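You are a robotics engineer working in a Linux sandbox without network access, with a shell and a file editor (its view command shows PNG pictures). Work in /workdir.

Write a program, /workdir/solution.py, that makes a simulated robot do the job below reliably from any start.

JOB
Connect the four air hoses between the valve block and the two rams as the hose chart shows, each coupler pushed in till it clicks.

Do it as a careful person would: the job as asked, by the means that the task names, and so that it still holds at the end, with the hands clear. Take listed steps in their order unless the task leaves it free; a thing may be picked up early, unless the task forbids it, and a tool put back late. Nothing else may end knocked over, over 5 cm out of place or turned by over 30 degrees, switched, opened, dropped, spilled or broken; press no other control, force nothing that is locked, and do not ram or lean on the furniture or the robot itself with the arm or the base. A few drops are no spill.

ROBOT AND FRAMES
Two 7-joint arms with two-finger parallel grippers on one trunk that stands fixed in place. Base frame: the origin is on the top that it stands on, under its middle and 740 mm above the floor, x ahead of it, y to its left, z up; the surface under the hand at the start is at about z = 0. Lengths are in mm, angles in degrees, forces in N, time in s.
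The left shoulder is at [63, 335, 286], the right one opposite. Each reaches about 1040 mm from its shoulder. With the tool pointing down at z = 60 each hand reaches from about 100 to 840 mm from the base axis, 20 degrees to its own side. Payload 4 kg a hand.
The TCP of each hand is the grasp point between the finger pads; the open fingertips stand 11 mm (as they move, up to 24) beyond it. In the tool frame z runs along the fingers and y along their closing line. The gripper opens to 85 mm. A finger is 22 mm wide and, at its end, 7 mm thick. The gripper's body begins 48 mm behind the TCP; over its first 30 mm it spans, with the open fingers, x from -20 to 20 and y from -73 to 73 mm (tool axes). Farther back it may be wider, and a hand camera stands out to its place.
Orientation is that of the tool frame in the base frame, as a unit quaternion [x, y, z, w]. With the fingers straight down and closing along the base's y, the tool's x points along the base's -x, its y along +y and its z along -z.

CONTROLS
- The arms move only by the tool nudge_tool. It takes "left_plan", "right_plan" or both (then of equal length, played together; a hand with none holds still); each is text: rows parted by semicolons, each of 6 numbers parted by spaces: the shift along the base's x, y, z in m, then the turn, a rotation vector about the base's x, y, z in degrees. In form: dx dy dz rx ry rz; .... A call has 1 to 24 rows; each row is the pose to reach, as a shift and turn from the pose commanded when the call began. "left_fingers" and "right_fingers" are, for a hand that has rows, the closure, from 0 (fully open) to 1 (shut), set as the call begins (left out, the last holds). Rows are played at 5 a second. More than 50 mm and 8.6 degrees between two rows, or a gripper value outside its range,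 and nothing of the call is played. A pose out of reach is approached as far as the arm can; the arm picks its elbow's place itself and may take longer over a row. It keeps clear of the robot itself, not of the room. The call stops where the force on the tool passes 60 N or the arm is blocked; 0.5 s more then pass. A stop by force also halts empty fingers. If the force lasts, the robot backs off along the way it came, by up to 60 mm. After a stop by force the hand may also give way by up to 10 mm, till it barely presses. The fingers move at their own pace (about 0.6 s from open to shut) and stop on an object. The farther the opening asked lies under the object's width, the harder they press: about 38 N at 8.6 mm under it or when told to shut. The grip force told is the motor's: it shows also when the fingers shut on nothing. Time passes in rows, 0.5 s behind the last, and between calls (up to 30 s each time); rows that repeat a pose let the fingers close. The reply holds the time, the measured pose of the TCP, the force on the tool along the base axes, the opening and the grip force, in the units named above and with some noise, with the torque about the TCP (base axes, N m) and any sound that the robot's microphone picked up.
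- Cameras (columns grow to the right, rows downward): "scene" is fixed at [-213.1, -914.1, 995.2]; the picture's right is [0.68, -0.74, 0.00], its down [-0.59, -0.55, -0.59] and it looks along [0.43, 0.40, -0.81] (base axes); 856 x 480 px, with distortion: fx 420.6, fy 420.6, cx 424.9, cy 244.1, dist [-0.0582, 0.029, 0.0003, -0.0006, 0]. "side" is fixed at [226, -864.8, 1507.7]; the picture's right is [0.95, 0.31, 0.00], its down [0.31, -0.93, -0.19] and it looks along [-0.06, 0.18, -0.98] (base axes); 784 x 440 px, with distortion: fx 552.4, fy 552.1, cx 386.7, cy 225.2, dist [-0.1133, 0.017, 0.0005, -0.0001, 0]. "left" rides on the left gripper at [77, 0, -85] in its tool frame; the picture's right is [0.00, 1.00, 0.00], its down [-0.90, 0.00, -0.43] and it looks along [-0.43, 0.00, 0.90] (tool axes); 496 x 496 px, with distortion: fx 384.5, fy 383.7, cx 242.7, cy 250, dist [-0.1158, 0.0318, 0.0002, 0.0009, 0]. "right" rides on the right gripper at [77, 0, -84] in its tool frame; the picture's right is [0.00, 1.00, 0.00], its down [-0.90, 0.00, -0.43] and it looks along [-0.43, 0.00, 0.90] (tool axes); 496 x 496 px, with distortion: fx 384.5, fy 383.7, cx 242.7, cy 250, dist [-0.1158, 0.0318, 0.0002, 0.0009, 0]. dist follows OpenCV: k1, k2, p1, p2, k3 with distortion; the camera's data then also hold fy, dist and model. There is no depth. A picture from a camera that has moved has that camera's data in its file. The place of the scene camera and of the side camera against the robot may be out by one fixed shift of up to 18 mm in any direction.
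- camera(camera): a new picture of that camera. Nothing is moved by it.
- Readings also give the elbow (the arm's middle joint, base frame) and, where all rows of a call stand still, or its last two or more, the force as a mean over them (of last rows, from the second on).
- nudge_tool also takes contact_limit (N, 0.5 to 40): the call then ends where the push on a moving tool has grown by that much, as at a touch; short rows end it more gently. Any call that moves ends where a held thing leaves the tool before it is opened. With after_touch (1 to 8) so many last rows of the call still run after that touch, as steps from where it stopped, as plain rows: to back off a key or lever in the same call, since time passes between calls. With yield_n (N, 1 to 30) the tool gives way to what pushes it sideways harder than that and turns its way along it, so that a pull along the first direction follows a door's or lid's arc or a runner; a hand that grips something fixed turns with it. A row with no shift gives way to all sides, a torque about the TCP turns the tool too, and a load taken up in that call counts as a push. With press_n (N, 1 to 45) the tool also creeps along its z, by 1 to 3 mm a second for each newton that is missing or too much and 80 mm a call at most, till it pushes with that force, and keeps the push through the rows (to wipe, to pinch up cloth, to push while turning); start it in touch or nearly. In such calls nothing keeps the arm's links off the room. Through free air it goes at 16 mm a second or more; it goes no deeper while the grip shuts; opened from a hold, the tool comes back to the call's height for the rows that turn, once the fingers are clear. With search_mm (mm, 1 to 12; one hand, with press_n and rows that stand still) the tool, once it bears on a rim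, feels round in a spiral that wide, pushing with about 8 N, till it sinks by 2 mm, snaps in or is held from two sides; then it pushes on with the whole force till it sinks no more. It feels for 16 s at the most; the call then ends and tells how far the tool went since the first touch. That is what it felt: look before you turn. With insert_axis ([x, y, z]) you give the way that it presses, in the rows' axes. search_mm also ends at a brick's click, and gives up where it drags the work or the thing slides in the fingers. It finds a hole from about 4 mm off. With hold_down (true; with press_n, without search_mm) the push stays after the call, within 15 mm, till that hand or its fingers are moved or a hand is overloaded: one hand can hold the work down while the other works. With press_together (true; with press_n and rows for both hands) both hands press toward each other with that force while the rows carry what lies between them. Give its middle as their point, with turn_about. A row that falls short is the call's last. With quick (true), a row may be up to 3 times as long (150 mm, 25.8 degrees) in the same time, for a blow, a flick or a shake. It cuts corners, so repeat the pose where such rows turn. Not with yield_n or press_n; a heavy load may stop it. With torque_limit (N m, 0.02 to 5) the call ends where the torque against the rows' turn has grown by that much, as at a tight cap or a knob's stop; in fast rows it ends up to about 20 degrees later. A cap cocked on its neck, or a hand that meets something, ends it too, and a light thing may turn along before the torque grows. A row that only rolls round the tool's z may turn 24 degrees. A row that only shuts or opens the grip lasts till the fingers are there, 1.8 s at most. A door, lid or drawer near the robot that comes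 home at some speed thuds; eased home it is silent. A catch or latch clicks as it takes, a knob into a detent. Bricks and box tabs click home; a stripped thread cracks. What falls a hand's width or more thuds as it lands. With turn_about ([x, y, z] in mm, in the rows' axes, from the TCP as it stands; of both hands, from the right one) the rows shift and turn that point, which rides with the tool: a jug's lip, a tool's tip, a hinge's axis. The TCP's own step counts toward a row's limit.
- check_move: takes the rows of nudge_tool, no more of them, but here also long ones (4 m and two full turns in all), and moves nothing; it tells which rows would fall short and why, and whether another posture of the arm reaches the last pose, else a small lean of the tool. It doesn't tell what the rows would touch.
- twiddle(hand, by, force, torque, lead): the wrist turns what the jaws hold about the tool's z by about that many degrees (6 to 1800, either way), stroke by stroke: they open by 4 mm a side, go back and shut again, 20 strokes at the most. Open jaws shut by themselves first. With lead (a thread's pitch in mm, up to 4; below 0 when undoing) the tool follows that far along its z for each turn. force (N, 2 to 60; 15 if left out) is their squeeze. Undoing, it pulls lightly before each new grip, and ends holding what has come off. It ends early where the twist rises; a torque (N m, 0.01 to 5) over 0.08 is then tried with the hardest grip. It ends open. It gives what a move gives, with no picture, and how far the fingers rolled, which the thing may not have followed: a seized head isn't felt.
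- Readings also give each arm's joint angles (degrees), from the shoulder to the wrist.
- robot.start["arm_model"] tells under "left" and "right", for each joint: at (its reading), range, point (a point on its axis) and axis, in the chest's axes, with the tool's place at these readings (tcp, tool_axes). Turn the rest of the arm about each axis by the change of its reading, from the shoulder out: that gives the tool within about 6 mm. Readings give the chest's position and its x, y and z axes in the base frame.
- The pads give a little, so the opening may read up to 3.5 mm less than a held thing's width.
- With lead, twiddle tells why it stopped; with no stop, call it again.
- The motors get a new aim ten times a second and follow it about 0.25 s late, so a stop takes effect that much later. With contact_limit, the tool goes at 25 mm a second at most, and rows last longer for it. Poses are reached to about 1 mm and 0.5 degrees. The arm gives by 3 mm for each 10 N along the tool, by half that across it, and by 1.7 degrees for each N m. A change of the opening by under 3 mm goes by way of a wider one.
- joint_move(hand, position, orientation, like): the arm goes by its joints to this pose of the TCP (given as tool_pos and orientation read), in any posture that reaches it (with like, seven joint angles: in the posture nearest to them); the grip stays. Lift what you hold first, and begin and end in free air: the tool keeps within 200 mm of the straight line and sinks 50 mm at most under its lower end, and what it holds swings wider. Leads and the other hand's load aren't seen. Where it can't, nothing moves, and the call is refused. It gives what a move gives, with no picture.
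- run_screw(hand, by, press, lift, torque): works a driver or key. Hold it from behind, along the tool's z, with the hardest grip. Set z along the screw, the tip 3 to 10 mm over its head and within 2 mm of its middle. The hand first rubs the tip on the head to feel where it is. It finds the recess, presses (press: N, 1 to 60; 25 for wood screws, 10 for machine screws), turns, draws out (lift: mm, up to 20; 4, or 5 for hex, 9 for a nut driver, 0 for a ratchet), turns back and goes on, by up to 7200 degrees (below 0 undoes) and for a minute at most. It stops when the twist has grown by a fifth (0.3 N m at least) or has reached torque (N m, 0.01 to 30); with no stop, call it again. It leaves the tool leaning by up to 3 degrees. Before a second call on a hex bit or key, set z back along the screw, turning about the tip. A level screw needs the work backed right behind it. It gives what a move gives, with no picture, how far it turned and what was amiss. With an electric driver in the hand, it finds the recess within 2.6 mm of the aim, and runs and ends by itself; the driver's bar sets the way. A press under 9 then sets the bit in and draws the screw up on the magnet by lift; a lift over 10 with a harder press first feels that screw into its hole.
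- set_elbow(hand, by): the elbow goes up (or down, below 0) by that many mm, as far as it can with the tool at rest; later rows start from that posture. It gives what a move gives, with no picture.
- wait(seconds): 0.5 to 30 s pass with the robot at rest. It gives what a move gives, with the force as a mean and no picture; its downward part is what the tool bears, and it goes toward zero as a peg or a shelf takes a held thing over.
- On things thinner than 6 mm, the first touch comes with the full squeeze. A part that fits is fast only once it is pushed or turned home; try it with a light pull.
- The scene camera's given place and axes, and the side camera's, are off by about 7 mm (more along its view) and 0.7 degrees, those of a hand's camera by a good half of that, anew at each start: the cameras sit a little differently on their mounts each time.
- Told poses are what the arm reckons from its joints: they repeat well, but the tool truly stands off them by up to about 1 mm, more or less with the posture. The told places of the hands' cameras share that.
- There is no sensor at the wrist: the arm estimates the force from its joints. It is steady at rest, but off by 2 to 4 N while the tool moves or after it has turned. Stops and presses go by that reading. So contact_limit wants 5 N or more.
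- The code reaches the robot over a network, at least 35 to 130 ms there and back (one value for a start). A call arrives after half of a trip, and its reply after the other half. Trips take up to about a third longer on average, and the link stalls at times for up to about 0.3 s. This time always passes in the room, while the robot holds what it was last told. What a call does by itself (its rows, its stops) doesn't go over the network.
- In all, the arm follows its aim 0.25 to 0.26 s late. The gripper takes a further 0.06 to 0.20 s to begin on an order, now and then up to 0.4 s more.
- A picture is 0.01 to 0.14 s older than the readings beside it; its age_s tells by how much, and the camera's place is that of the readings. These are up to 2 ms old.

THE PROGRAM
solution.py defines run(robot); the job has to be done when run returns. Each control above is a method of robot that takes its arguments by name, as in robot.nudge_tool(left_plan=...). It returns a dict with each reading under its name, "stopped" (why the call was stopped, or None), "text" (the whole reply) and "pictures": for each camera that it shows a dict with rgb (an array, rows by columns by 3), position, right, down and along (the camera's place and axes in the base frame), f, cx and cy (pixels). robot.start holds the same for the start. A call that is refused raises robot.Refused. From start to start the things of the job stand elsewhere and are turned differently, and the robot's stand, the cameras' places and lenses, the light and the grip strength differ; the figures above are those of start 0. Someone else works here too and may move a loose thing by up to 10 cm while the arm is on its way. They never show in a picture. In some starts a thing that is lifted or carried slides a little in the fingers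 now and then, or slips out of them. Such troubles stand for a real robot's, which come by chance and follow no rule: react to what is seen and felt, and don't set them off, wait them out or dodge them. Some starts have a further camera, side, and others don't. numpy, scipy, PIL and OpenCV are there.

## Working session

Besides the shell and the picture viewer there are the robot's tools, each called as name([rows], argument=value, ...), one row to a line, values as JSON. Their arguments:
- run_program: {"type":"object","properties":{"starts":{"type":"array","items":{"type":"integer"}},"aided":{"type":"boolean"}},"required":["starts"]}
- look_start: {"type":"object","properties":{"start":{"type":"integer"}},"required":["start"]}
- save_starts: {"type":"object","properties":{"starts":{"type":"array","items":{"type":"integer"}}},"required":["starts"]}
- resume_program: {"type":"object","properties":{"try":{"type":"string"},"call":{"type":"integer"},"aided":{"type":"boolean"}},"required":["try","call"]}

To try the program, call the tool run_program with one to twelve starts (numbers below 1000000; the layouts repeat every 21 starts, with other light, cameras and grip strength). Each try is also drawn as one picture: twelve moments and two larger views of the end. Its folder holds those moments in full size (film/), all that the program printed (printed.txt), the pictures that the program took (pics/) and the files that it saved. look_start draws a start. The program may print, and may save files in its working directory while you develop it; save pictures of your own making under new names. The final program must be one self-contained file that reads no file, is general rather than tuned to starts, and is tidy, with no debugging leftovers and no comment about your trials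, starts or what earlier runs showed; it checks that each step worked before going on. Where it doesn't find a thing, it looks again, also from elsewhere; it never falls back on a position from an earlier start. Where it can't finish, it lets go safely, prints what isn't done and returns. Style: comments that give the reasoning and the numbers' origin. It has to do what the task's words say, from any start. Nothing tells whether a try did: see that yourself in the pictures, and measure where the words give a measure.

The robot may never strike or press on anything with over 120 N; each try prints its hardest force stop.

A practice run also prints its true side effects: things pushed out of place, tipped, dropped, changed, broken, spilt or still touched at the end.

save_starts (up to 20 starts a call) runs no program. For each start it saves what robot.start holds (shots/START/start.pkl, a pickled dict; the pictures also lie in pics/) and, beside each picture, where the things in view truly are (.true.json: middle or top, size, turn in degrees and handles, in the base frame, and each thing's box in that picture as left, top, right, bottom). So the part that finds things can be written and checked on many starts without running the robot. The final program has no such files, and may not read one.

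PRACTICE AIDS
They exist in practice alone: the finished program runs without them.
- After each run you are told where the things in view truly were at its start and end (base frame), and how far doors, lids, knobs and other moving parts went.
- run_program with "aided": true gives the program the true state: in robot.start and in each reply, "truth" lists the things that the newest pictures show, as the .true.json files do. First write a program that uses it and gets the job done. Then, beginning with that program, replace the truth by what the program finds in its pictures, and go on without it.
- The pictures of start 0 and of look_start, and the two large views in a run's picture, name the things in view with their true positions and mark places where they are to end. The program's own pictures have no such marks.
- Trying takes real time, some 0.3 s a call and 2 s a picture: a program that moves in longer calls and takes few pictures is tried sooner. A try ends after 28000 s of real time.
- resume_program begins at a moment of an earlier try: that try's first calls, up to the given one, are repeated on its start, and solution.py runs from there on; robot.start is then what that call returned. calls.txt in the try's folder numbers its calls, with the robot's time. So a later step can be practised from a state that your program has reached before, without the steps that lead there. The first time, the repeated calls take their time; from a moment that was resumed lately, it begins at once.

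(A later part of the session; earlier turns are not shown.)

```bash
cd /workdir && wc -l src/*.py && cat dev/build.sh dev/final.sh dev/stub.py && cat src/00_head.py src/40_kin.py
```

```text
  108 src/00_head.py
  102 src/10_view.py
  101 src/20_find.py
   88 src/30_ports.py
  151 src/35_couplers.py
  275 src/40_kin.py
  114 src/50_arm.py
  270 src/60_plan.py
  419 src/70_job.py
 1628 total
#!/bin/sh
cat /workdir/src/*.py > /workdir/dev/sol.py
#!/bin/sh
cat /workdir/src/*.py | grep -v '# dbg$' > /workdir/solution.py
python3 -m py_compile /workdir/solution.py && wc -l /workdir/solution.py
import sys; sys.path.insert(0,'/workdir/dev')
import contextlib, traceback
import sol
from spy import Spy
def run(robot):
    with open('log.txt', 'w', buffering=1) as f, contextlib.redirect_stdout(f):
        try:
            sol.run(Spy(robot))
        except Exception:
            traceback.print_exc(file=f)
    print(''.join(l for l in open('log.txt') if not l.startswith('  '))[-600:])
"""Connect the four air hoses of the filler air module as its hose chart shows.

The arm nearest to the module does the job; the other one is parked.  The
program finds the chart and the module, reads which colour belongs to which
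port, measures the ports with the hand camera (which calibrates that camera as
well) and then plugs in one coupler after the other: look, grip from above,
carry, aim by the camera, push till it clicks, and try it with a light pull.

Lengths are in mm, angles in degrees, forces in N.  The table top is z = 0.
"""
import collections
import contextlib
import copy
import functools
import itertools

import cv2
import numpy as np
from scipy import ndimage
from scipy.optimize import approx_fprime, least_squares
from scipy.spatial import cKDTree
from scipy.spatial.transform import Rotation

UP = np.array([0.0, 0.0, 1.0])
COLOURS = ("blue", "green", "orange", "yellow")

# The module, triangulated with the hand camera.  Its frame has the origin on the table under the
# middle of the port face, x into that face, y to the left along it.
PORT_NAMES = ("dose ram A", "dose ram B", "valve 1", "valve 2", "valve 3", "valve 4",
              "nozzle ram A", "nozzle ram B")
PORT_Y = np.array([232.0, 147.5, 67.5, 22.5, -22.5, -67.5, -147.5, -232.0])
PORT_Z = 40.0
MODULE_BOXES = np.array([  # low corner, high corner
    [[-3, -310, 0], [62, 310, 11]],      # base plate
    [[0, -91, 0], [50, 91, 77]],         # valve block
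    [[26, -80, 0], [48, 80, 101]],       # solenoids with their override buttons
    [[0, 128, 0], [56, 252, 80]],        # dose ram
    [[0, -252, 0], [56, -128, 80]],      # nozzle ram
    [[15, -285, 0], [42, 285, 56]],      # piston rods and nuts
], float)

# The chart is an A3 sheet that leans back on a stand behind the module: its lean, the rough place of
# its lower edge (x, z), and how far left of its middle it draws the ports.
CHART_LEAN, CHART_FOOT = np.radians(30.0), (95.0, 106.0)
CHART_PORTS = np.array([172.0, 110.0, 51.0, 17.0, -17.0, -51.0, -110.0, -172.0])


# ------------------------------------------------------------------ geometry

def heading(yaw):
    """The level unit vector that points along this yaw."""
    a = np.radians(yaw)
    return np.array([np.cos(a), np.sin(a), 0.0])


def yaw_of(vector):
    return float(np.degrees(np.arctan2(vector[1], vector[0])))


def wrap(angle):
    return (angle + 180.0) % 360.0 - 180.0


def turned(axes, angles):
    return Rotation.from_euler(axes, angles, degrees=True).as_matrix()


def unit(vectors):
    return vectors / (np.linalg.norm(vectors, axis=-1, keepdims=True) + 1e-9)


def axes_of(poses):
    """Forward, left and up of poses (x, y, z, yaw, pitch, roll); pitch > 0 lifts the nose."""
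    return turned("ZXY", np.asarray(poses, float)[..., [3, 5, 4]] * [1, 1, -1])


def pose_from(place, axes):
    yaw, roll, pitch = Rotation.from_matrix(axes).as_euler("ZXY", degrees=True)
    return np.r_[place, yaw, -pitch, roll]


def around(poses, points):
    """Points given in the frame of each pose, as points in space."""
    poses = np.asarray(poses, float)
    return poses[..., None, :3] + np.asarray(points, float) @ np.swapaxes(axes_of(poses), -1, -2)


class Frame:
    """A frame that stands on the table."""

    def __init__(self, x, y, yaw):
        self.origin, self.yaw = np.array([x, y, 0.0]), float(yaw)
        self.axes = turned("z", yaw)

    def world(self, points):
        return np.asarray(points, float) @ self.axes.T + self.origin

    def local(self, points):
        return (np.asarray(points, float) - self.origin) @ self.axes


def on_chart(left, up):
    """Places on the chart's sheet as points in the module's frame."""
    left, up = np.broadcast_arrays(np.asarray(left, float), np.asarray(up, float))
    return np.stack([CHART_FOOT[0] + up * np.sin(CHART_LEAN), left,
                     CHART_FOOT[1] + up * np.cos(CHART_LEAN)], -1)


# ------------------------------------------------------------------ the arm's postures

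# A hand pose is (x, y, z, yaw, pitch, roll).  x, y, z is the grip point, where the axis of a held
# coupler runs between the pads: the nearly shut fingertips stand 23.5 mm beyond the TCP, and a
# coupler of 8 mm radius lies on the table, so it is held by their last 7 mm.  yaw is the way the
# coupler points and the hand camera looks; pitch > 0 points the fingers that way too; roll turns
# the hand about the coupler.
GRIP_DEPTH = 17.0
FINGERS_DOWN = np.diag([-1.0, 1.0, -1.0])
CAMERA_PLACE = np.array([77.0, 0.0, -85.0])  # tool axes

# Balls (x, y, z, radius; tool axes) that cover the nearly shut gripper, its camera and the wrist,
# as seen from the other hand.
HAND_BALLS = np.array(
    [[0, side * y, z, r] for side in (1, -1)
     for y, z, r in ((16, 10, 11), (20, -12, 14), (28, -32, 16), (40, -55, 20), (49, -76, 21))]
    + [[0, 0, -68, 20], [-41, 0, -106, 24], [78, 0, -103, 27], [60, 25, -153, 24], [60, -25, -153, 24]]
    + [[0, 0, z, r] for z, r in ((-118, 40), (-155, 40), (-195, 40), (-235, 42), (-275, 46))], float)
LINK_RADIUS = 50.0
# The trunk's post and its leaning pole (two ends and a radius each), from the pictures.  The robot
# refuses moves that come near the pole's upper part, so that is taken thicker.
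POST = [((0, 0, 0), (0, 0, 120), 48), ((20, 0, 120), (-110, 0, 120), 32), ((-20, 0, 130), (-108, 0, 300), 25),
        ((-108, 0, 300), (-420, 0, 900), 90)]


def tool_axes(poses):
    return axes_of(poses) @ FINGERS_DOWN


def tool_place(poses):
    return np.asarray(poses, float)[..., :3] - GRIP_DEPTH * tool_axes(poses)[..., 2]


def pose_of(place, axes):
    return pose_from(place + GRIP_DEPTH * axes[:, 2], axes @ FINGERS_DOWN)


def backed_off(pose, distance):
    """The pose drawn back along the fingers."""
    return np.r_[pose[:3] - distance * tool_axes(pose)[:, 2], pose[3:]]


def view_pose(target, distance, yaw, tilt, roll=0.0):
    """The pose whose camera sees a target from a distance, looking `tilt` ahead of straight down."""
    sight = 16.0  # degrees off the fingers' direction: the middle of what the fingers leave free
    axes = tool_axes([0, 0, 0, yaw, tilt - sight, roll])
    camera = target - distance * axes @ [-np.sin(np.radians(sight)), 0, np.cos(np.radians(sight))]
    return pose_of(camera - axes @ CAMERA_PLACE, axes)


def densify(waypoints):
    """Poses at most 25 mm and 7 degrees apart along a path, and which of them are its waypoints."""
    poses, marks = [np.asarray(waypoints[0], float)], [0]
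    for goal in np.asarray(waypoints[1:], float):
        step = goal - poses[-1]
        count = int(np.ceil(max(np.linalg.norm(step[:3]) / 25, np.abs(step[3:]).max() / 7, 1)))
        poses.extend(np.linspace(poses[-1], goal, count + 1)[1:])
        marks.append(len(poses) - 1)
    return np.array(poses), marks


def spin(axis, angles):
    """Rotation matrices about y (axis 1) or z (axis 2) for an array of angles."""
    cos, sin = np.cos(np.radians(angles)), np.sin(np.radians(angles))
    i, j = (axis + 1) % 3, (axis + 2) % 3
    matrices = np.zeros(np.shape(angles) + (3, 3))
    matrices[..., axis, axis] = 1
    matrices[..., i, i] = matrices[..., j, j] = cos
    matrices[..., i, j], matrices[..., j, i] = -sin, sin
    return matrices


def zyz_angles(matrices):
    """Both triples of joint angles with which a roll-pitch-roll joint makes these rotations."""
    first = np.degrees(np.stack([np.arctan2(matrices[..., 1, 2], matrices[..., 0, 2]),
                                 np.arccos(np.clip(matrices[..., 2, 2], -1, 1)),
                                 np.arctan2(matrices[..., 2, 1], -matrices[..., 2, 0])], -1))
    return first, wrap(first * [1, -1, 1] + [180, 0, 180])


def segment_distance(points, a, b):
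    a, b = np.asarray(a, float), np.asarray(b, float)
    along = ((points - a) * (b - a)).sum(-1) / ((b - a) ** 2).sum(-1)
    return np.linalg.norm(points - a - np.clip(along, 0, 1)[..., None] * (b - a), axis=-1)


def box_distance(points, boxes):
    outside = np.maximum(boxes[:, 0] - points[..., None, :], points[..., None, :] - boxes[:, 1])
    return np.linalg.norm(np.maximum(outside, 0), axis=-1).min(-1)


Run = collections.namedtuple("Run", "cost poses postures marks")  # marks: which poses are the waypoints


class Body:
    """An arm as shoulder, elbow and wrist, and what it has to keep clear of.

    The real joints are offset by up to 13 mm, which is left out: the postures found here only
    tell joint_move which of its own to take.
    """

    SWIVELS = np.radians(np.arange(-84, 85, 6))  # of the elbow, from straight up

    def __init__(self, start, hand):
        model = start["arm_model"][hand]
        points, axes, now = (np.array(model[key], float) for key in ("point", "axis", "at"))
        chest = np.array(start["chest position"], float)
        self.shoulder = np.r_[points[0, :2], points[1, 2]] @ np.array(start["chest axes"]) + chest
        self.upper, self.fore = np.linalg.norm(points[3] - points[1]), np.linalg.norm(points[5] - points[3])
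        self.wrist = np.linalg.norm(np.array(model["tcp"]) - points[5])
        # The two arms count their rolling joints in opposite senses.
        links = [UP, points[3] - points[1], points[5] - points[3], np.array(model["tcp"]) - points[5]]
        self.signs = np.ones(7)
        self.signs[::2] = [np.sign(axis @ link) for axis, link in zip(axes[::2], links)]
        self.limits = np.array(model["range"], float)
        self.limits += np.array([[7, -7]] * 3 + [[22, -3], [7, -7], [5, -5], [7, -7]])  # room for the left-out offsets
        self.column = (self.shoulder * [1, 1, 0], self.shoulder, LINK_RADIUS)
        self.module = None
        self.rods = list(POST)
        self.random = np.random.default_rng(0)

    def chain(self, joints):
        """Elbow, wrist, TCP and tool axes of postures."""
        a = np.moveaxis(np.asarray(joints, float) * self.signs, -1, 0)
        upper = spin(2, a[0]) @ spin(1, a[1]) @ spin(2, a[2])
        fore = upper @ spin(1, a[3])
        tool = fore @ spin(2, a[4]) @ spin(1, a[5]) @ spin(2, a[6] + 180)
        elbow = self.shoulder + self.upper * upper[..., 2]
        wrist = elbow + self.fore * fore[..., 2]
        return elbow, wrist, wrist + self.wrist * tool[..., 2], tool

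    def as_rods(self, joints):
        """This arm as an obstacle for the other one."""
        elbow, wrist, place, _ = self.chain(joints)
        return [self.column, (self.shoulder, elbow, LINK_RADIUS + 15), (elbow, wrist, LINK_RADIUS + 15), (wrist, place, 110)]

    def room_around(self, centres, radii, spare):
        """How far balls stay from all that is fixed; the module may be neared up to `spare`."""
        room = np.min([segment_distance(centres, a, b) - r for a, b, r in self.rods], 0) - 15
        if self.module is None:
            return (np.minimum(room, centres[..., 2] - 375) - radii).min(-1)
        local = self.module.local(centres)
        x, y, z = np.moveaxis(local, -1, 0)
        # The chart stands 70 mm or more behind the port face and up to 100 mm aside; a wall is behind it.
        over_sheet = (62 - x) * np.cos(CHART_LEAN) + (z - CHART_FOOT[1]) * np.sin(CHART_LEAN)
        chart = np.max([62 - x, over_sheet, np.abs(y) - 310, z - 365], 0) - 10 - spare
        # Beyond the hoses' area stand other things: none higher than the chart, but for trolleys past the table's end.
        unknown = np.minimum(np.maximum(np.minimum(680 - np.abs(y), x + 560), z - 365), y + 720)
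        module = box_distance(local, MODULE_BOXES) - spare
        return (np.min([room, chart, 320 - x, unknown, module], 0) - radii).min(-1)

    def hand_room(self, place, tool, spare):
        centres = place[..., None, :] + HAND_BALLS[:, :3] @ np.swapaxes(tool, -1, -2)
        column = segment_distance(centres, *self.column[:2]) - LINK_RADIUS - 15
        return np.minimum(self.room_around(centres, HAND_BALLS[:, 3], spare), (column - HAND_BALLS[:, 3]).min(-1))

    def arm_room(self, elbow, wrist, place, tool):
        fractions = np.array([[0.0], [0.33], [0.66], [1.0]])
        links = np.concatenate([elbow[..., None, :] + fractions * (end - elbow)[..., None, :]
                                for end in (wrist, (self.shoulder + elbow) / 2)], -2)
        hand = place[..., None, :] + HAND_BALLS[:, :3] @ np.swapaxes(tool, -1, -2)
        own = segment_distance(hand, self.shoulder, elbow[..., None, :]) - HAND_BALLS[:, 3] - LINK_RADIUS - 12
        room = np.minimum(self.room_around(links, LINK_RADIUS, 20), links[..., 2].min(-1) - 190)
        return np.minimum(room, own.min(-1))

    def reachable(self, poses, spare=1.0):
        """A quick first test of poses: the wrist within the elbow's range, the hand clear."""
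        tool, place = tool_axes(poses), tool_place(poses)
        span = np.linalg.norm(place - self.wrist * tool[..., 2] - self.shoulder, axis=-1)
        far, near = np.sqrt(self.upper ** 2 + self.fore ** 2
                            + 2 * self.upper * self.fore * np.cos(np.radians(self.limits[3])))
        return (span > near) & (span < far) & (self.hand_room(place, tool, spare) > 0)

    def postures(self, poses):
        """For each pose all postures (elbow swivels x shoulder and wrist branches) and their strain."""
        tool, place = tool_axes(poses), tool_place(poses)
        wrist = place - self.wrist * tool[..., 2]
        span = np.linalg.norm(wrist - self.shoulder, axis=-1)[:, None, None]
        line = (wrist - self.shoulder)[:, None] / span
        high = unit(UP - line * line[..., 2:])
        out = np.cos(self.SWIVELS)[:, None] * high + np.sin(self.SWIVELS)[:, None] * np.cross(line, high)
        along = (span ** 2 + self.upper ** 2 - self.fore ** 2) / (2 * span)
        elbow = self.shoulder + along * line + np.sqrt(np.maximum(self.upper ** 2 - along ** 2, 1)) * out
        z, fore = unit(elbow - self.shoulder), unit(wrist[:, None] - elbow)
        y = unit(np.cross(z, fore))
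        upper = np.stack([np.cross(y, z), y, z], -1)
        bend = np.degrees(np.arccos(np.clip((z * fore).sum(-1), -1, 1)))
        rest = np.swapaxes(upper @ spin(1, bend), -1, -2) @ tool[:, None] @ spin(2, 180.0)
        joints = np.concatenate([np.concatenate([shoulder, bend[..., None], hand], -1)
                                 for shoulder in zyz_angles(upper) for hand in zyz_angles(rest)], 1) * self.signs
        room = self.arm_room(*np.broadcast_arrays(elbow, wrist[:, None], place[:, None]), tool[:, None])
        slack = np.minimum(joints - self.limits[:, 0], self.limits[:, 1] - joints)
        # Straight moves near a joint's end or with a straight wrist make the robot swing its elbow.
        strain = (np.tile(self.SWIVELS ** 2 + ramp(-room, -40, 0) ** 2, 4)
                  + (ramp(-slack[..., [0, 2, 4, 6]], -25, 0) ** 2).sum(-1)
                  + 3 * ramp(-np.abs(joints[..., 5]), -22, -8) ** 2)
        # The ports are measured with the shoulder bent forward; bent over backward, the hand is 2 mm off.
        strain += 4 * ramp(-joints[..., 1], 0, 50)
        return joints, np.where((slack.min(-1) > 0) & (np.tile(room, 4) > 0), strain, np.inf)

    def can_take(self, poses):
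        """For each pose, whether some posture takes it."""
        poses = np.asarray(poses, float)
        able = self.reachable(poses)
        if able.any():
            able[able] = np.isfinite(self.postures(poses[able])[1]).any(1)
        return able

    def plan(self, waypoints, joints_now, from_here=False, spare=1.0):
        """The least strained run of postures along a path (dynamic programming).

        Gives a Run or None.  With from_here it has to begin at the present posture; else the way
        to its beginning only adds to the cost.
        """
        poses, marks = densify(waypoints)
        if not self.reachable(poses[1:] if from_here else poses, spare).all():
            return None
        joints, strain = self.postures(poses)
        if from_here:
            joints[0], strain[0] = joints_now, np.r_[0.0, np.full(strain.shape[1] - 1, np.inf)]
        states = [np.flatnonzero(np.isfinite(row)) for row in strain]
        if min(map(len, states)) == 0:
            return None
        cost = strain[0, states[0]] + np.abs(joints[0, states[0]] - joints_now).sum(-1) / 80
        parents = []
        for k in range(1, len(poses)):
            step = np.abs(joints[k, states[k], None] - joints[k - 1, states[k - 1]])
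            total = np.where(step.max(-1) < 28, cost + (step ** 2).sum(-1) / 900, np.inf)
            parents.append(total.argmin(1))
            cost = total.min(1) + strain[k, states[k]] * (1.0 if k in marks else 0.15)
            if not np.isfinite(cost).any():
                return None
        chosen = [int(cost.argmin())]
        for parent in reversed(parents):
            chosen.insert(0, parent[chosen[0]])
        return Run(float(cost.min()), poses, np.array([joints[k, states[k][i]] for k, i in enumerate(chosen)]), marks)

    def sweep_is_free(self, a, b):
        """Whether the empty hand can go straight through joint space from one posture to the other."""
        run = np.linspace(a, b, int(np.abs(b - a).max() / 4) + 3)
        elbow, wrist, place, tool = self.chain(run)
        # Keep 25 mm from the module and above the hoses' bows, except as close as the ends are.
        room = np.min([self.hand_room(place, tool, 25.0), self.arm_room(elbow, wrist, place, tool),
                       place[:, 2] - 105], 0)
        fraction = np.linspace(0, 1, len(run))
        allowed = np.minimum(room[0], 0) * ramp(-fraction, -0.4, -0.1) + np.minimum(room[-1], 0) * ramp(fraction, 0.6, 0.9)
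        return bool((room >= allowed - 1).all())

    def route(self, a, b, direct):
        """Postures to pass on a free way from a to b, b included; None if none is found."""
        if direct and self.sweep_is_free(a, b):
            return [b]
        random = self.random
        for count, spread in ((1, 12), (1, 30), (2, 25), (2, 45), (3, 45)):
            fractions = np.sort(random.uniform(0.1, 0.9, (150, count, 1)), 1)
            # Leaning the shoulder back and opening the elbow lifts the hand, which is what mostly helps.
            detours = random.normal([0, -0.6, 0, -0.6, 0, 0, 0], [1, 0.7, 0.7, 0.7, 0.4, 0.6, 0.3], (150, count, 7))
            vias = np.clip(a + fractions * (b - a) + spread * detours, *self.limits.T)
            vias[..., 5] = np.copysign(np.maximum(np.abs(vias[..., 5]), 30), vias[..., 5])  # no halt with a straight wrist
            ways = sorted(([a, *via, b] for via in vias), key=lambda way: np.abs(np.diff(way, axis=0)).max(1).sum())
            for way in ways:
                if all(self.sweep_is_free(p, q) for p, q in zip(way, way[1:])):
                    return way[1:]
        return None

    def strays(self, a, b, poses=None):
        """How far (mm, degrees) the tool leaves these poses, or else its straight line, on a joint move."""
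        _, _, place, tool = self.chain(np.linspace(a, b, 12 if poses is None else len(poses)))
        if poses is None:
            sink = min(place[0, 2], place[-1, 2]) - place[:, 2].min()
            return max(segment_distance(place, place[0], place[-1] + 1e-3).max(), 4 * sink), 0.0
        turn = Rotation.from_matrix(tool @ np.swapaxes(tool_axes(poses), -1, -2)).magnitude()
        return np.linalg.norm(place - tool_place(poses), axis=1)[1:].max(), np.degrees(turn[1:].max())
```

```bash
cd /workdir && cat src/50_arm.py src/60_plan.py
```

```text
# ------------------------------------------------------------------ driving an arm

class Setback(Exception):
    """A step did not work; the job goes on from a fresh look."""


class Arm:
    """One arm of the robot: its moves, its readings and its camera."""

    def __init__(self, robot, hand):
        self.robot, self.hand = robot, hand
        self.body = Body(robot.start, hand)
        self.camera_error = np.zeros(6)
        self.heard = set()
        self.take(robot.start)
        self.aim = self.pose

    def take(self, reply):
        def read(name):
            return np.array(reply[f"{self.hand}_{name}"], float)

        self.pose = pose_of(read("tool_pos"), Rotation.from_quat(read("orientation")).as_matrix())
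        self.joints, self.force, self.width = read("joint angles"), read("contact_force"), float(read("width"))
        self.stopped = reply["stopped"]
        for line in reply["text"].splitlines():
            if line.startswith("heard:"):
                self.heard.update(line.replace(",", " ").split()[1:])
        if self.stopped:
            self.aim = self.pose  # a stop makes the measured pose the commanded one

    def look(self, calibrated=True):
        view = View(self.robot.camera(camera=self.hand)["pictures"][self.hand])
        return view.corrected(self.camera_error) if calibrated else view

    def line(self, goal, speed=200.0, opening=None, rest=0, **options):
        """Move straight to a pose at a speed (mm/s) and stay there for `rest` rows."""
        if opening is not None:
            options[f"{self.hand}_fingers"] = float(1 - opening / 85)
        while True:
            shift = tool_place(goal) - tool_place(self.aim)
            turn = Rotation.from_matrix(tool_axes(goal) @ tool_axes(self.aim).T).as_rotvec(degrees=True)
            count = int(np.ceil(max(np.linalg.norm(shift) / (speed / 5), np.linalg.norm(turn) / 7, 1)))
            fractions = np.minimum(np.arange(1, count + rest + 1) / count, 1)[:24]
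            rows = fractions[:, None] * np.r_[shift / 1000, turn]
            self.aim = pose_of(tool_place(self.aim) + fractions[-1] * shift,
                               Rotation.from_rotvec(rows[-1, 3:], degrees=True).as_matrix() @ tool_axes(self.aim))
            plan = "; ".join(" ".join(f"{value:.5f}" for value in row) for row in rows)
            self.take(self.robot.nudge_tool(**{f"{self.hand}_plan": plan}, **options))
            if self.stopped or fractions[-1] == 1:
                return not self.stopped

    def set_fingers(self, opening):
        # Four rows and the pause after them outlast the gripper's delay and its stroke.
        self.line(self.aim, opening=opening, rest=3)

    def swing(self, joints, pose=None):
        """One joint move to a posture, ending exactly at `pose` if that is given; False if it is refused."""
        if pose is None:
            pose = pose_of(*self.body.chain(joints)[2:])
        try:
            reply = self.robot.joint_move(hand=self.hand, position=tool_place(pose).tolist(), like=joints.tolist(),
                                          orientation=Rotation.from_matrix(tool_axes(pose)).as_quat().tolist())
        except self.robot.Refused:
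            return False
        self.aim = np.array(pose, float)
        self.take(reply)
        if self.stopped:
            raise Setback(f"a move was stopped ({self.stopped})")
        return True

    def travel(self, joints, pose=None):
        """Take the empty hand through free air to a posture; False if it does not get there."""
        for attempt in range(3):  # where the robot refuses a way, it is offered a detour
            way, here = self.body.route(self.joints, joints, direct=attempt == 0), self.joints
            if way is None:
                break
            while way:
                # joint_move refuses a swing of 200 mm from the straight line or a dip of 50 mm.
                if self.body.strays(here, way[0])[0] > 150:
                    way.insert(0, (here + way[0]) / 2)
                    continue
                here = way.pop(0)
                if not self.swing(here, None if way else pose):
                    break
            else:
                return True
        return False

    def visit(self, choices, like=None):
        """Go to one of these poses, the earlier and the nearer the better; False if none can be taken."""
        choices = np.asarray(choices, float)
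        choices = choices[self.body.reachable(choices, spare=25.0)]
        runs = (self.body.plan([pose], self.joints if like is None else like) for pose in choices)
        runs = list(itertools.islice(filter(None, runs), 8))
        best = np.argsort([run.cost + 0.3 * rank for rank, run in enumerate(runs)])[:3]
        return any(self.travel(runs[k].postures[0], runs[k].poses[0]) for k in best)

    def follow(self, poses, postures):
        """Go along planned postures in as few joint moves as keep near the path."""
        at = 0
        while at < len(poses) - 1:
            goal = at + 1
            while goal < len(poses) - 1:
                off, turn = self.body.strays(postures[at], postures[goal + 1], poses[at:goal + 2])
                # High up, there is nothing to touch.
                if off > 12 + 18 * ramp(poses[at:goal + 2, 2].min(), 120, 300) or turn > 12:
                    break
                goal += 1
            # Where the robot will not go by its joints, it goes straight and picks its elbow's place itself.
            if not self.swing(postures[goal], poses[goal]) and not all(map(self.line, poses[at + 1:goal + 1])):
                raise Setback(f"a move was stopped ({self.stopped})")
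            at = goal


# ------------------------------------------------------------------ planning a coupler's way

OPENING = 27.0       # 5.5 mm on either side of a coupler, and still clear of the next port's one
ROLLS = (0, 5, -5, 9, -9)  # rolled farther, the pads would not reach below a coupler's middle
HOVER = 85.0         # from here the camera sees a coupler whole, and the fingers clear the hoses' bows
LENGTHS = {"blue": 367.0, "green": 426.0, "orange": 387.0, "yellow": 387.0}  # between the couplers' middles
BEND = 75.0          # how far before its port a hose turns aside; 68 mm of its length are then used up
BOW = 195.0          # how far a connected hose stands out from the ports
LAYING = 55.0        # a hose bent farther from its port's axis does not stay where it is laid

# Something to grip: a coupler or, with a lead, the hose itself that far short of its coupler.
Loose = collections.namedtuple("Loose", "colour pose lead", defaults=[0])
# port is None in a plan that only shifts a coupler to a better place.
Plan = collections.namedtuple("Plan", "cost port roll held run")


def grip_on(coupler, pitch, roll):
    """The hand's pose for taking a coupler."""
    pose = np.r_[coupler[:4], coupler[4] + pitch, roll]
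    # Pitched, the pads hold by their lower corners, which belong on the sleeve.
    pose[:3] += 8 * np.sin(np.radians(max(pitch, 0))) * heading(coupler[3])
    # The fingertips' corners stay 1 mm above what the coupler lies on.
    corners = around(pose, grid_of((-11, 11), (-OPENING / 2 - 7, OPENING / 2 + 7), [-6.3]))
    return backed_off(pose, max(coupler[2] - RADIUS + 1 - corners[:, 2].min(), 0) / axes_of(pose)[2, 2])


def relative(pose, base):
    return pose_from((pose[:3] - base[:3]) @ axes_of(base), axes_of(base).T @ axes_of(pose))


def with_yaw(pose, yaw):
    """The same pose with its yaw counted in the same turn as this one."""
    return np.r_[pose[:3], yaw + wrap(pose[3] - yaw), pose[4:]]


def gap_to(hoses, but=None):
    """A function that gives the level distance of points from the hoses of all colours but one."""
    tree = cKDTree(np.vstack([points[:, :2] for name, points in hoses.items() if name != but] + [[[1e4, 1e4]]]))
    return lambda points: tree.query(np.asarray(points)[..., :2])[0]


class Planner:
    """Chooses how to grip a coupler, where to take it, and by which way.  Costs only rank the choices."""

    def __init__(self, body, module, pairs, plugged):
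        self.body, self.module, self.pairs, self.plugged = body, module, pairs, plugged

    def free_ports(self, colour):
        return [port for port in self.pairs[colour] if port not in self.plugged]

    def under_bows(self, points, also=None):
        """How far (0 to 1) points lie within the bows of the connected hoses, and of this one more."""
        points, depth = self.module.local(points) * [1, 1, 0], -np.inf
        for colour in COLOURS:
            if colour == also or not self.free_ports(colour):
                ends = PORT_Y[list(self.pairs[colour])]
                radius = max(np.ptp(ends) / 2, 55)  # a hose bends no tighter
                depth = np.maximum(depth, radius - segment_distance(points, [0, ends.mean(), 0],
                                                                    [radius - BOW, ends.mean(), 0]))
        return ramp(depth, -30, 0)

    def trapped(self, loose, also=None):
        """The cost of lifting a hose within a bow that lies over it: it winds round the bow and may catch."""
        return 30 * self.under_bows(loose.pose[:3], also) * (len(self.free_ports(loose.colour)) == 2)

    def at_port(self, port, held, roll, short=0.0, high=0.0):
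        """The hand's pose that puts a coupler, held thus, `short` before its seat and `high` above it."""
        axes = axes_of([0, 0, 0, self.module.yaw, 0, roll]) @ axes_of(np.r_[held[:5], 0]).T
        return pose_from(self.module.world([-SEATED - short, PORT_Y[port], PORT_Z + high]) - axes @ held[:3], axes)

    def seat(self, port):
        return self.at_port(port, np.zeros(6), 0)

    def approach(self, port, held, roll):
        """Poses for the look before the port, for the aim, for the push and for leaving."""
        seat = self.at_port(port, held, roll)
        return [self.at_port(port, held, roll, 34, 60), self.at_port(port, held, roll, 22), seat, backed_off(seat, 70)]

    def partner(self, colour, port):
        return sum(self.pairs[colour]) - port

    def grips(self, coupler, pitches=(0, 7, -5, 14, 22, 30), rolls=ROLLS):
        """(cost, pose) of the grips that the arm can take.

        The pitch stays the same at the port, where the module leaves no room for less than -5.
        """
        options = [(abs(pitch) / 5 + roll ** 2 / 13, grip_on(coupler, pitch, roll))
                   for pitch in pitches for roll in rolls]
        able = self.body.can_take([backed_off(pose, lift) for lift in (0, HOVER) for _, pose in options])
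        return sorted(itertools.compress(options, able.reshape(2, -1).all(0)), key=lambda option: option[0])

    def rolls(self, port, held):
        """(cost, roll) for the port; near the arm's own column the hand has to lean aside."""
        rolls = np.array([0, 9, -9, 17, -17, 25, -25, 33, -33, 41, -41])
        able = self.body.can_take([pose for roll in rolls for pose in self.approach(port, held, roll)])
        return [(abs(roll) / 12, roll) for roll in rolls[able.reshape(len(rolls), -1).all(1)][:3]]

    def tail(self, colour, port, side, angle):
        """The pose of a hose's free end that lies this far to one side (1 is left) of its port's axis."""
        yaw = self.module.yaw + 180 - side * angle
        place = self.module.world([-BEND, PORT_Y[port], RADIUS]) + (LENGTHS[colour] - 82) * heading(yaw)
        return np.r_[place, yaw - side * 15, 0, 0]

    @functools.cache
    def finishing_cost(self, colour, port, side):
        """How hard the second end will be, if the first goes into this port and the hose is laid to this side."""
        costs = []
        for angle in (LAYING - 25, LAYING - 10, LAYING + 3):  # the springy hose straightens by about 10 degrees
            tail = self.tail(colour, port, side, angle)
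            line = np.linspace(self.seat(port)[:3], tail[:3], 12)
            post = min(segment_distance(line, a, b).min() - r for a, b, r in [*self.body.rods, self.body.column])
            plan = post > 10 and self.cheapest(self.connections(Loose(colour, tail), [self.partner(colour, port)], {}),
                                               np.zeros(7), limit=25)
            costs.append(plan.cost if plan else 25)
        return np.dot(costs, [0.25, 0.55, 0.2])

    def layings(self, colour, port, hoses):
        """(cost, yaw) for laying a hose toward its first port from either side.

        Its free end then lies beyond the finished bows and short of the table's edge (360 mm).
        """
        gap = gap_to(hoses, but=colour)
        for side in (1, -1):
            ends = [self.tail(colour, port, side, angle)[:3] for angle in (LAYING - 15, LAYING - 5, LAYING + 5)]
            crowded = ramp(-gap(ends), -80, -25).mean()
            yield self.finishing_cost(colour, port, side) + 20 * crowded, self.module.yaw - side * LAYING

    def hanging_ways(self, hover, ready, colour, port, yaw):
        """Ways for a hose's first end: up till the hose hangs free, round, and down along a line."""
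        free, pitch = LENGTHS[colour] - 25, ready[4]  # lifted this high, the other end leaves the table
        bend = self.module.world([-BEND, PORT_Y[port], 0])
        x, y, _ = self.module.local(hover[:3])
        # The hanging end trails 150 mm behind the hand; it must not come over the module.
        top = self.module.world([min(x, -115, 150 * np.cos(np.radians(hover[3] - self.module.yaw)) - 60), y, 0])
        out = (top - self.body.shoulder) * [1, 1, 0]
        top -= unit(out) * max(np.linalg.norm(out) - 460, 0)  # the arm reaches less far up there
        outer = bend - 240 * heading(yaw)
        inner = self.module.world([-125, self.module.local(outer)[1], 0])
        # It has to pass over the bows, which are up to 55 mm high.
        for (cost, above), turn in itertools.product(((0, 65), (1.5, 45), (4, 25), (10, 5)),
                                                     wrap(yaw - hover[3]) + np.array([0, 360, -360])):
            if abs(turn) > 290:
                continue
            before, after, end = hover[3], hover[3] + turn, with_yaw(ready, hover[3] + turn)
            # Turning near the module keeps the hanging end farthest from the table's edge.
            turns = [(2, [(outer, before)]), (2.5, [])]
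            if np.abs(wrap(np.linspace(before, after, 20) - self.module.yaw)).max() < 125:
                turns += [(0, [(inner, after)]), (0.5, [(inner, before), (inner, after)])]
            # This slope drags the end as it lands, and so keeps the hose from curling under.
            down = [np.r_[bend - run * heading(yaw) + (free - drop) * UP, after, pitch, 0]
                    for run, drop in ((220, 0), (140, 65), (60, 155))]
            lasts = (down[2], np.r_[down[2][:5], end[5]], np.r_[bend[:2], 220, end[3:]])
            for (more, places), (rank, last) in itertools.product(turns, enumerate(lasts)):
                high = [np.r_[place[:2], free + above, facing, pitch, 0]
                        for place, facing in [(top, before), *places, (outer, after)]]
                yield cost + more + rank + abs(turn) / 90, [*high, *down[:2], last, end]

    def bowing_ways(self, hover, ready, colour, port):
        """Ways for the second end, turning so that the hose makes a plain bow between the ports."""
        anchor = self.seat(self.partner(colour, port))
        side = np.sign(PORT_Y[port] - PORT_Y[self.partner(colour, port)])
        natural = -side * 180 - wrap(hover[3] - self.module.yaw - 180)
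        for cost, turn in ((0, natural), (20, natural + side * 360)):
            end = with_yaw(ready, hover[3] + turn)
            if abs(natural) < 175:  # it lies on the port's side already
                middle = hover + [0.45, 0.45, 0.5, 0.6, 0.5, 0.5] * (end - hover)
                middle[:3] += 30 * side * self.module.axes[:, 1]
                yield cost, [middle, end]
                for more, lift in ((1, 60), (2, 120)):  # higher up the hand can pass nearer to its shoulder
                    yield cost + more, [middle + np.r_[lift * UP, 0, 0, 0], end]
            # Passing over its first port, the hose is held up, so that its slack cannot fall into a loop.
            for (more, taut), (rank, shares) in itertools.product(
                    ((2, 0.72), (3, 0.6), (3, 0.8)), enumerate(([0.4, 0.85], [0.15, 0.6], [0.7, 1.0]))):
                middles = hover + np.c_[[0.35, 0.8], [0.35, 0.8], [0, 0], shares, [0.3, 0.6], [0.3, 0.6]] * (end - hover)
                level = np.linalg.norm(middles[:, :2] - anchor[:2], axis=1)
                middles[:, 2] = PORT_Z + np.sqrt(np.maximum((taut * LENGTHS[colour]) ** 2 - level ** 2, 80 ** 2))
                yield cost + more + rank, [*middles, end]

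    def connections(self, loose, ports, hoses):
        """(cost, port, roll, held, waypoints) of the ways that plug a coupler in."""
        layings = {port: list(self.layings(loose.colour, port, hoses)) for port in ports if len(ports) == 2}
        for grip_cost, grip in self.grips(loose.pose)[:6]:
            held, hover = relative(loose.pose, grip), backed_off(grip, HOVER)
            for port in ports:
                for roll_cost, roll in self.rolls(port, held):
                    ready, *rest = self.approach(port, held, roll)
                    ways = self.bowing_ways(hover, ready, loose.colour, port) if len(ports) == 1 else [
                        (cost + more, way) for cost, yaw in layings[port]
                        for more, way in self.hanging_ways(hover, ready, loose.colour, port, yaw)]
                    for cost, way in ways:
                        way = [hover, grip, hover, *way, *(with_yaw(pose, way[-1][3]) for pose in rest)]
                        yield grip_cost + roll_cost + cost, port, roll, held, way

    def pushes(self, loose, ports, _):
        """The same for a coupler that was left in the mouth of its port."""
        port, held = self.entered(loose, ports), np.zeros(6)
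        for cost, roll in self.rolls(port, held):
            grip = np.r_[loose.pose[:5], roll]
            rest = [with_yaw(pose, grip[3]) for pose in self.approach(port, held, roll)[2:]]
            yield cost, port, roll, held, [backed_off(grip, HOVER), grip, grip, grip, *rest]

    def entered(self, loose, ports):
        return next((port for port in ports if np.linalg.norm(loose.pose[:3] - self.seat(port)[:3]) < 16), None)

    def shifts(self, loose, ports, hoses):
        """The same for the ways that draw an awkward coupler to a place where it is easily taken."""
        yaw = loose.pose[3]
        places = self.module.world(grid_of(range(-300, -80, 30), range(-480, 481, 30), [RADIUS]))
        moves = places - loose.pose[:3] - loose.lead * heading(yaw)
        distance = np.linalg.norm(moves, axis=1)
        if len(ports) == 1:  # the end can only swing about its port
            out = places - self.module.world([-BEND, PORT_Y[self.partner(loose.colour, ports[0])], 0])
            slack = LENGTHS[loose.colour] - 80 - np.linalg.norm(out, axis=1)
            costs = np.where(slack < 0, np.inf, slack / 5)  # a taut hose would pull its other end out
        else:  # pulled, the hose follows; pushed, it would buckle
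            out = 150 * heading(yaw) + moves * (moves @ heading(yaw) > 0)[:, None]
            costs = np.maximum(-moves @ heading(yaw), 0) / 25 + 20 * self.under_bows(places)
        goals = np.c_[places, yaw + wrap(np.degrees(np.arctan2(out[:, 1], out[:, 0])) - yaw), np.zeros((len(places), 2))]
        costs += distance / 70 + 12 * ramp(-gap_to(hoses, but=loose.colour)(places), -55, -20)
        inward = np.c_[unit((self.body.shoulder - places) * [1, 1, 0]), np.zeros((len(goals), 3))]
        easy = (distance > 45) & (costs < 25)
        easy[easy] = self.body.can_take((goals + 25 * inward)[easy]) & self.body.can_take((goals - 40 * inward)[easy])
        # A thin hose is only caught by fingertips that both reach the table.
        grips = self.grips(loose.pose, (0, 10, -10, 20, -20, 30, -30, -40), (0,) if loose.lead else ROLLS)
        costs += 16 if loose.lead or not grips or grips[0][0] > 2.5 else 36  # no gain if it is easy already
        if len(ports) == 2:  # the laying is still to come
            costs += min(cost for port in ports for cost, _ in self.layings(loose.colour, port, hoses))
        for (grip_cost, grip), k in itertools.product(grips[:6], sorted(np.flatnonzero(easy), key=costs.take)[:15]):
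            held, hover, pitch = relative(loose.pose, grip), backed_off(grip, HOVER), grip[4] - loose.pose[4]
            goal = goals[k] - np.r_[loose.lead * heading(goals[k, 3]), 0, 0, 0]
            # Set down by a hand that is pitched less, the coupler stands aslant and needs more height.
            for less, lift in itertools.product({0, pitch / 2}, (0, 110)):
                down = grip_on(goal, pitch - less, 0) + np.r_[(4 + abs(less) / 2) * UP, 0, 0, 0]
                above = backed_off(down, HOVER)
                middle = (hover + above) / 2 + np.r_[lift * UP, 0, 0, 0]
                yield (grip_cost / 2 + costs[k] + abs(less) / 8 + lift / 100, None, 0, held,
                       [hover, grip, hover, middle, above, down, down, above])

    def cheapest(self, options, joints, here=None, limit=np.inf):
        """The best Plan among options that the arm can follow, if it costs less than the limit; else None."""
        options = sorted((option for option in options if option[0] < limit), key=lambda option: option[0])
        takeable, best, tries, found = functools.cache(lambda *pose: self.body.can_take([pose])[0]), None, 0, 0
        for cost, port, roll, held, way in options[:2000]:
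            if cost > limit or found == 4 or tries == 120:
                break
            if all(takeable(*pose) for pose in way):
                start = way[0] if here is None else with_yaw(here, way[0][3])
                run = self.body.plan([start, *way], joints, from_here=here is not None)
                tries, found = tries + 1, found + (run is not None)
                if run is not None and cost + run.cost / 4 < limit:
                    limit = cost + run.cost / 4
                    best = Plan(limit, port, roll, held, run)
        return best

    def plan(self, loose, hoses, joints, here=None, limit=np.inf):
        """The best Plan for something to grip, or None.

        Its waypoints are: start, hover, grip, lift, the way ..., and the four of the approach.
        """
        ports = self.free_ports(loose.colour)
        if loose.lead:
            kinds = [self.shifts]
        else:
            kinds = [self.connections, self.shifts] if self.entered(loose, ports) is None else [self.pushes]
        best = None
        for kind in kinds:
            best = self.cheapest(kind(loose, ports, hoses), joints, here, best.cost if best else limit) or best
        return best
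```

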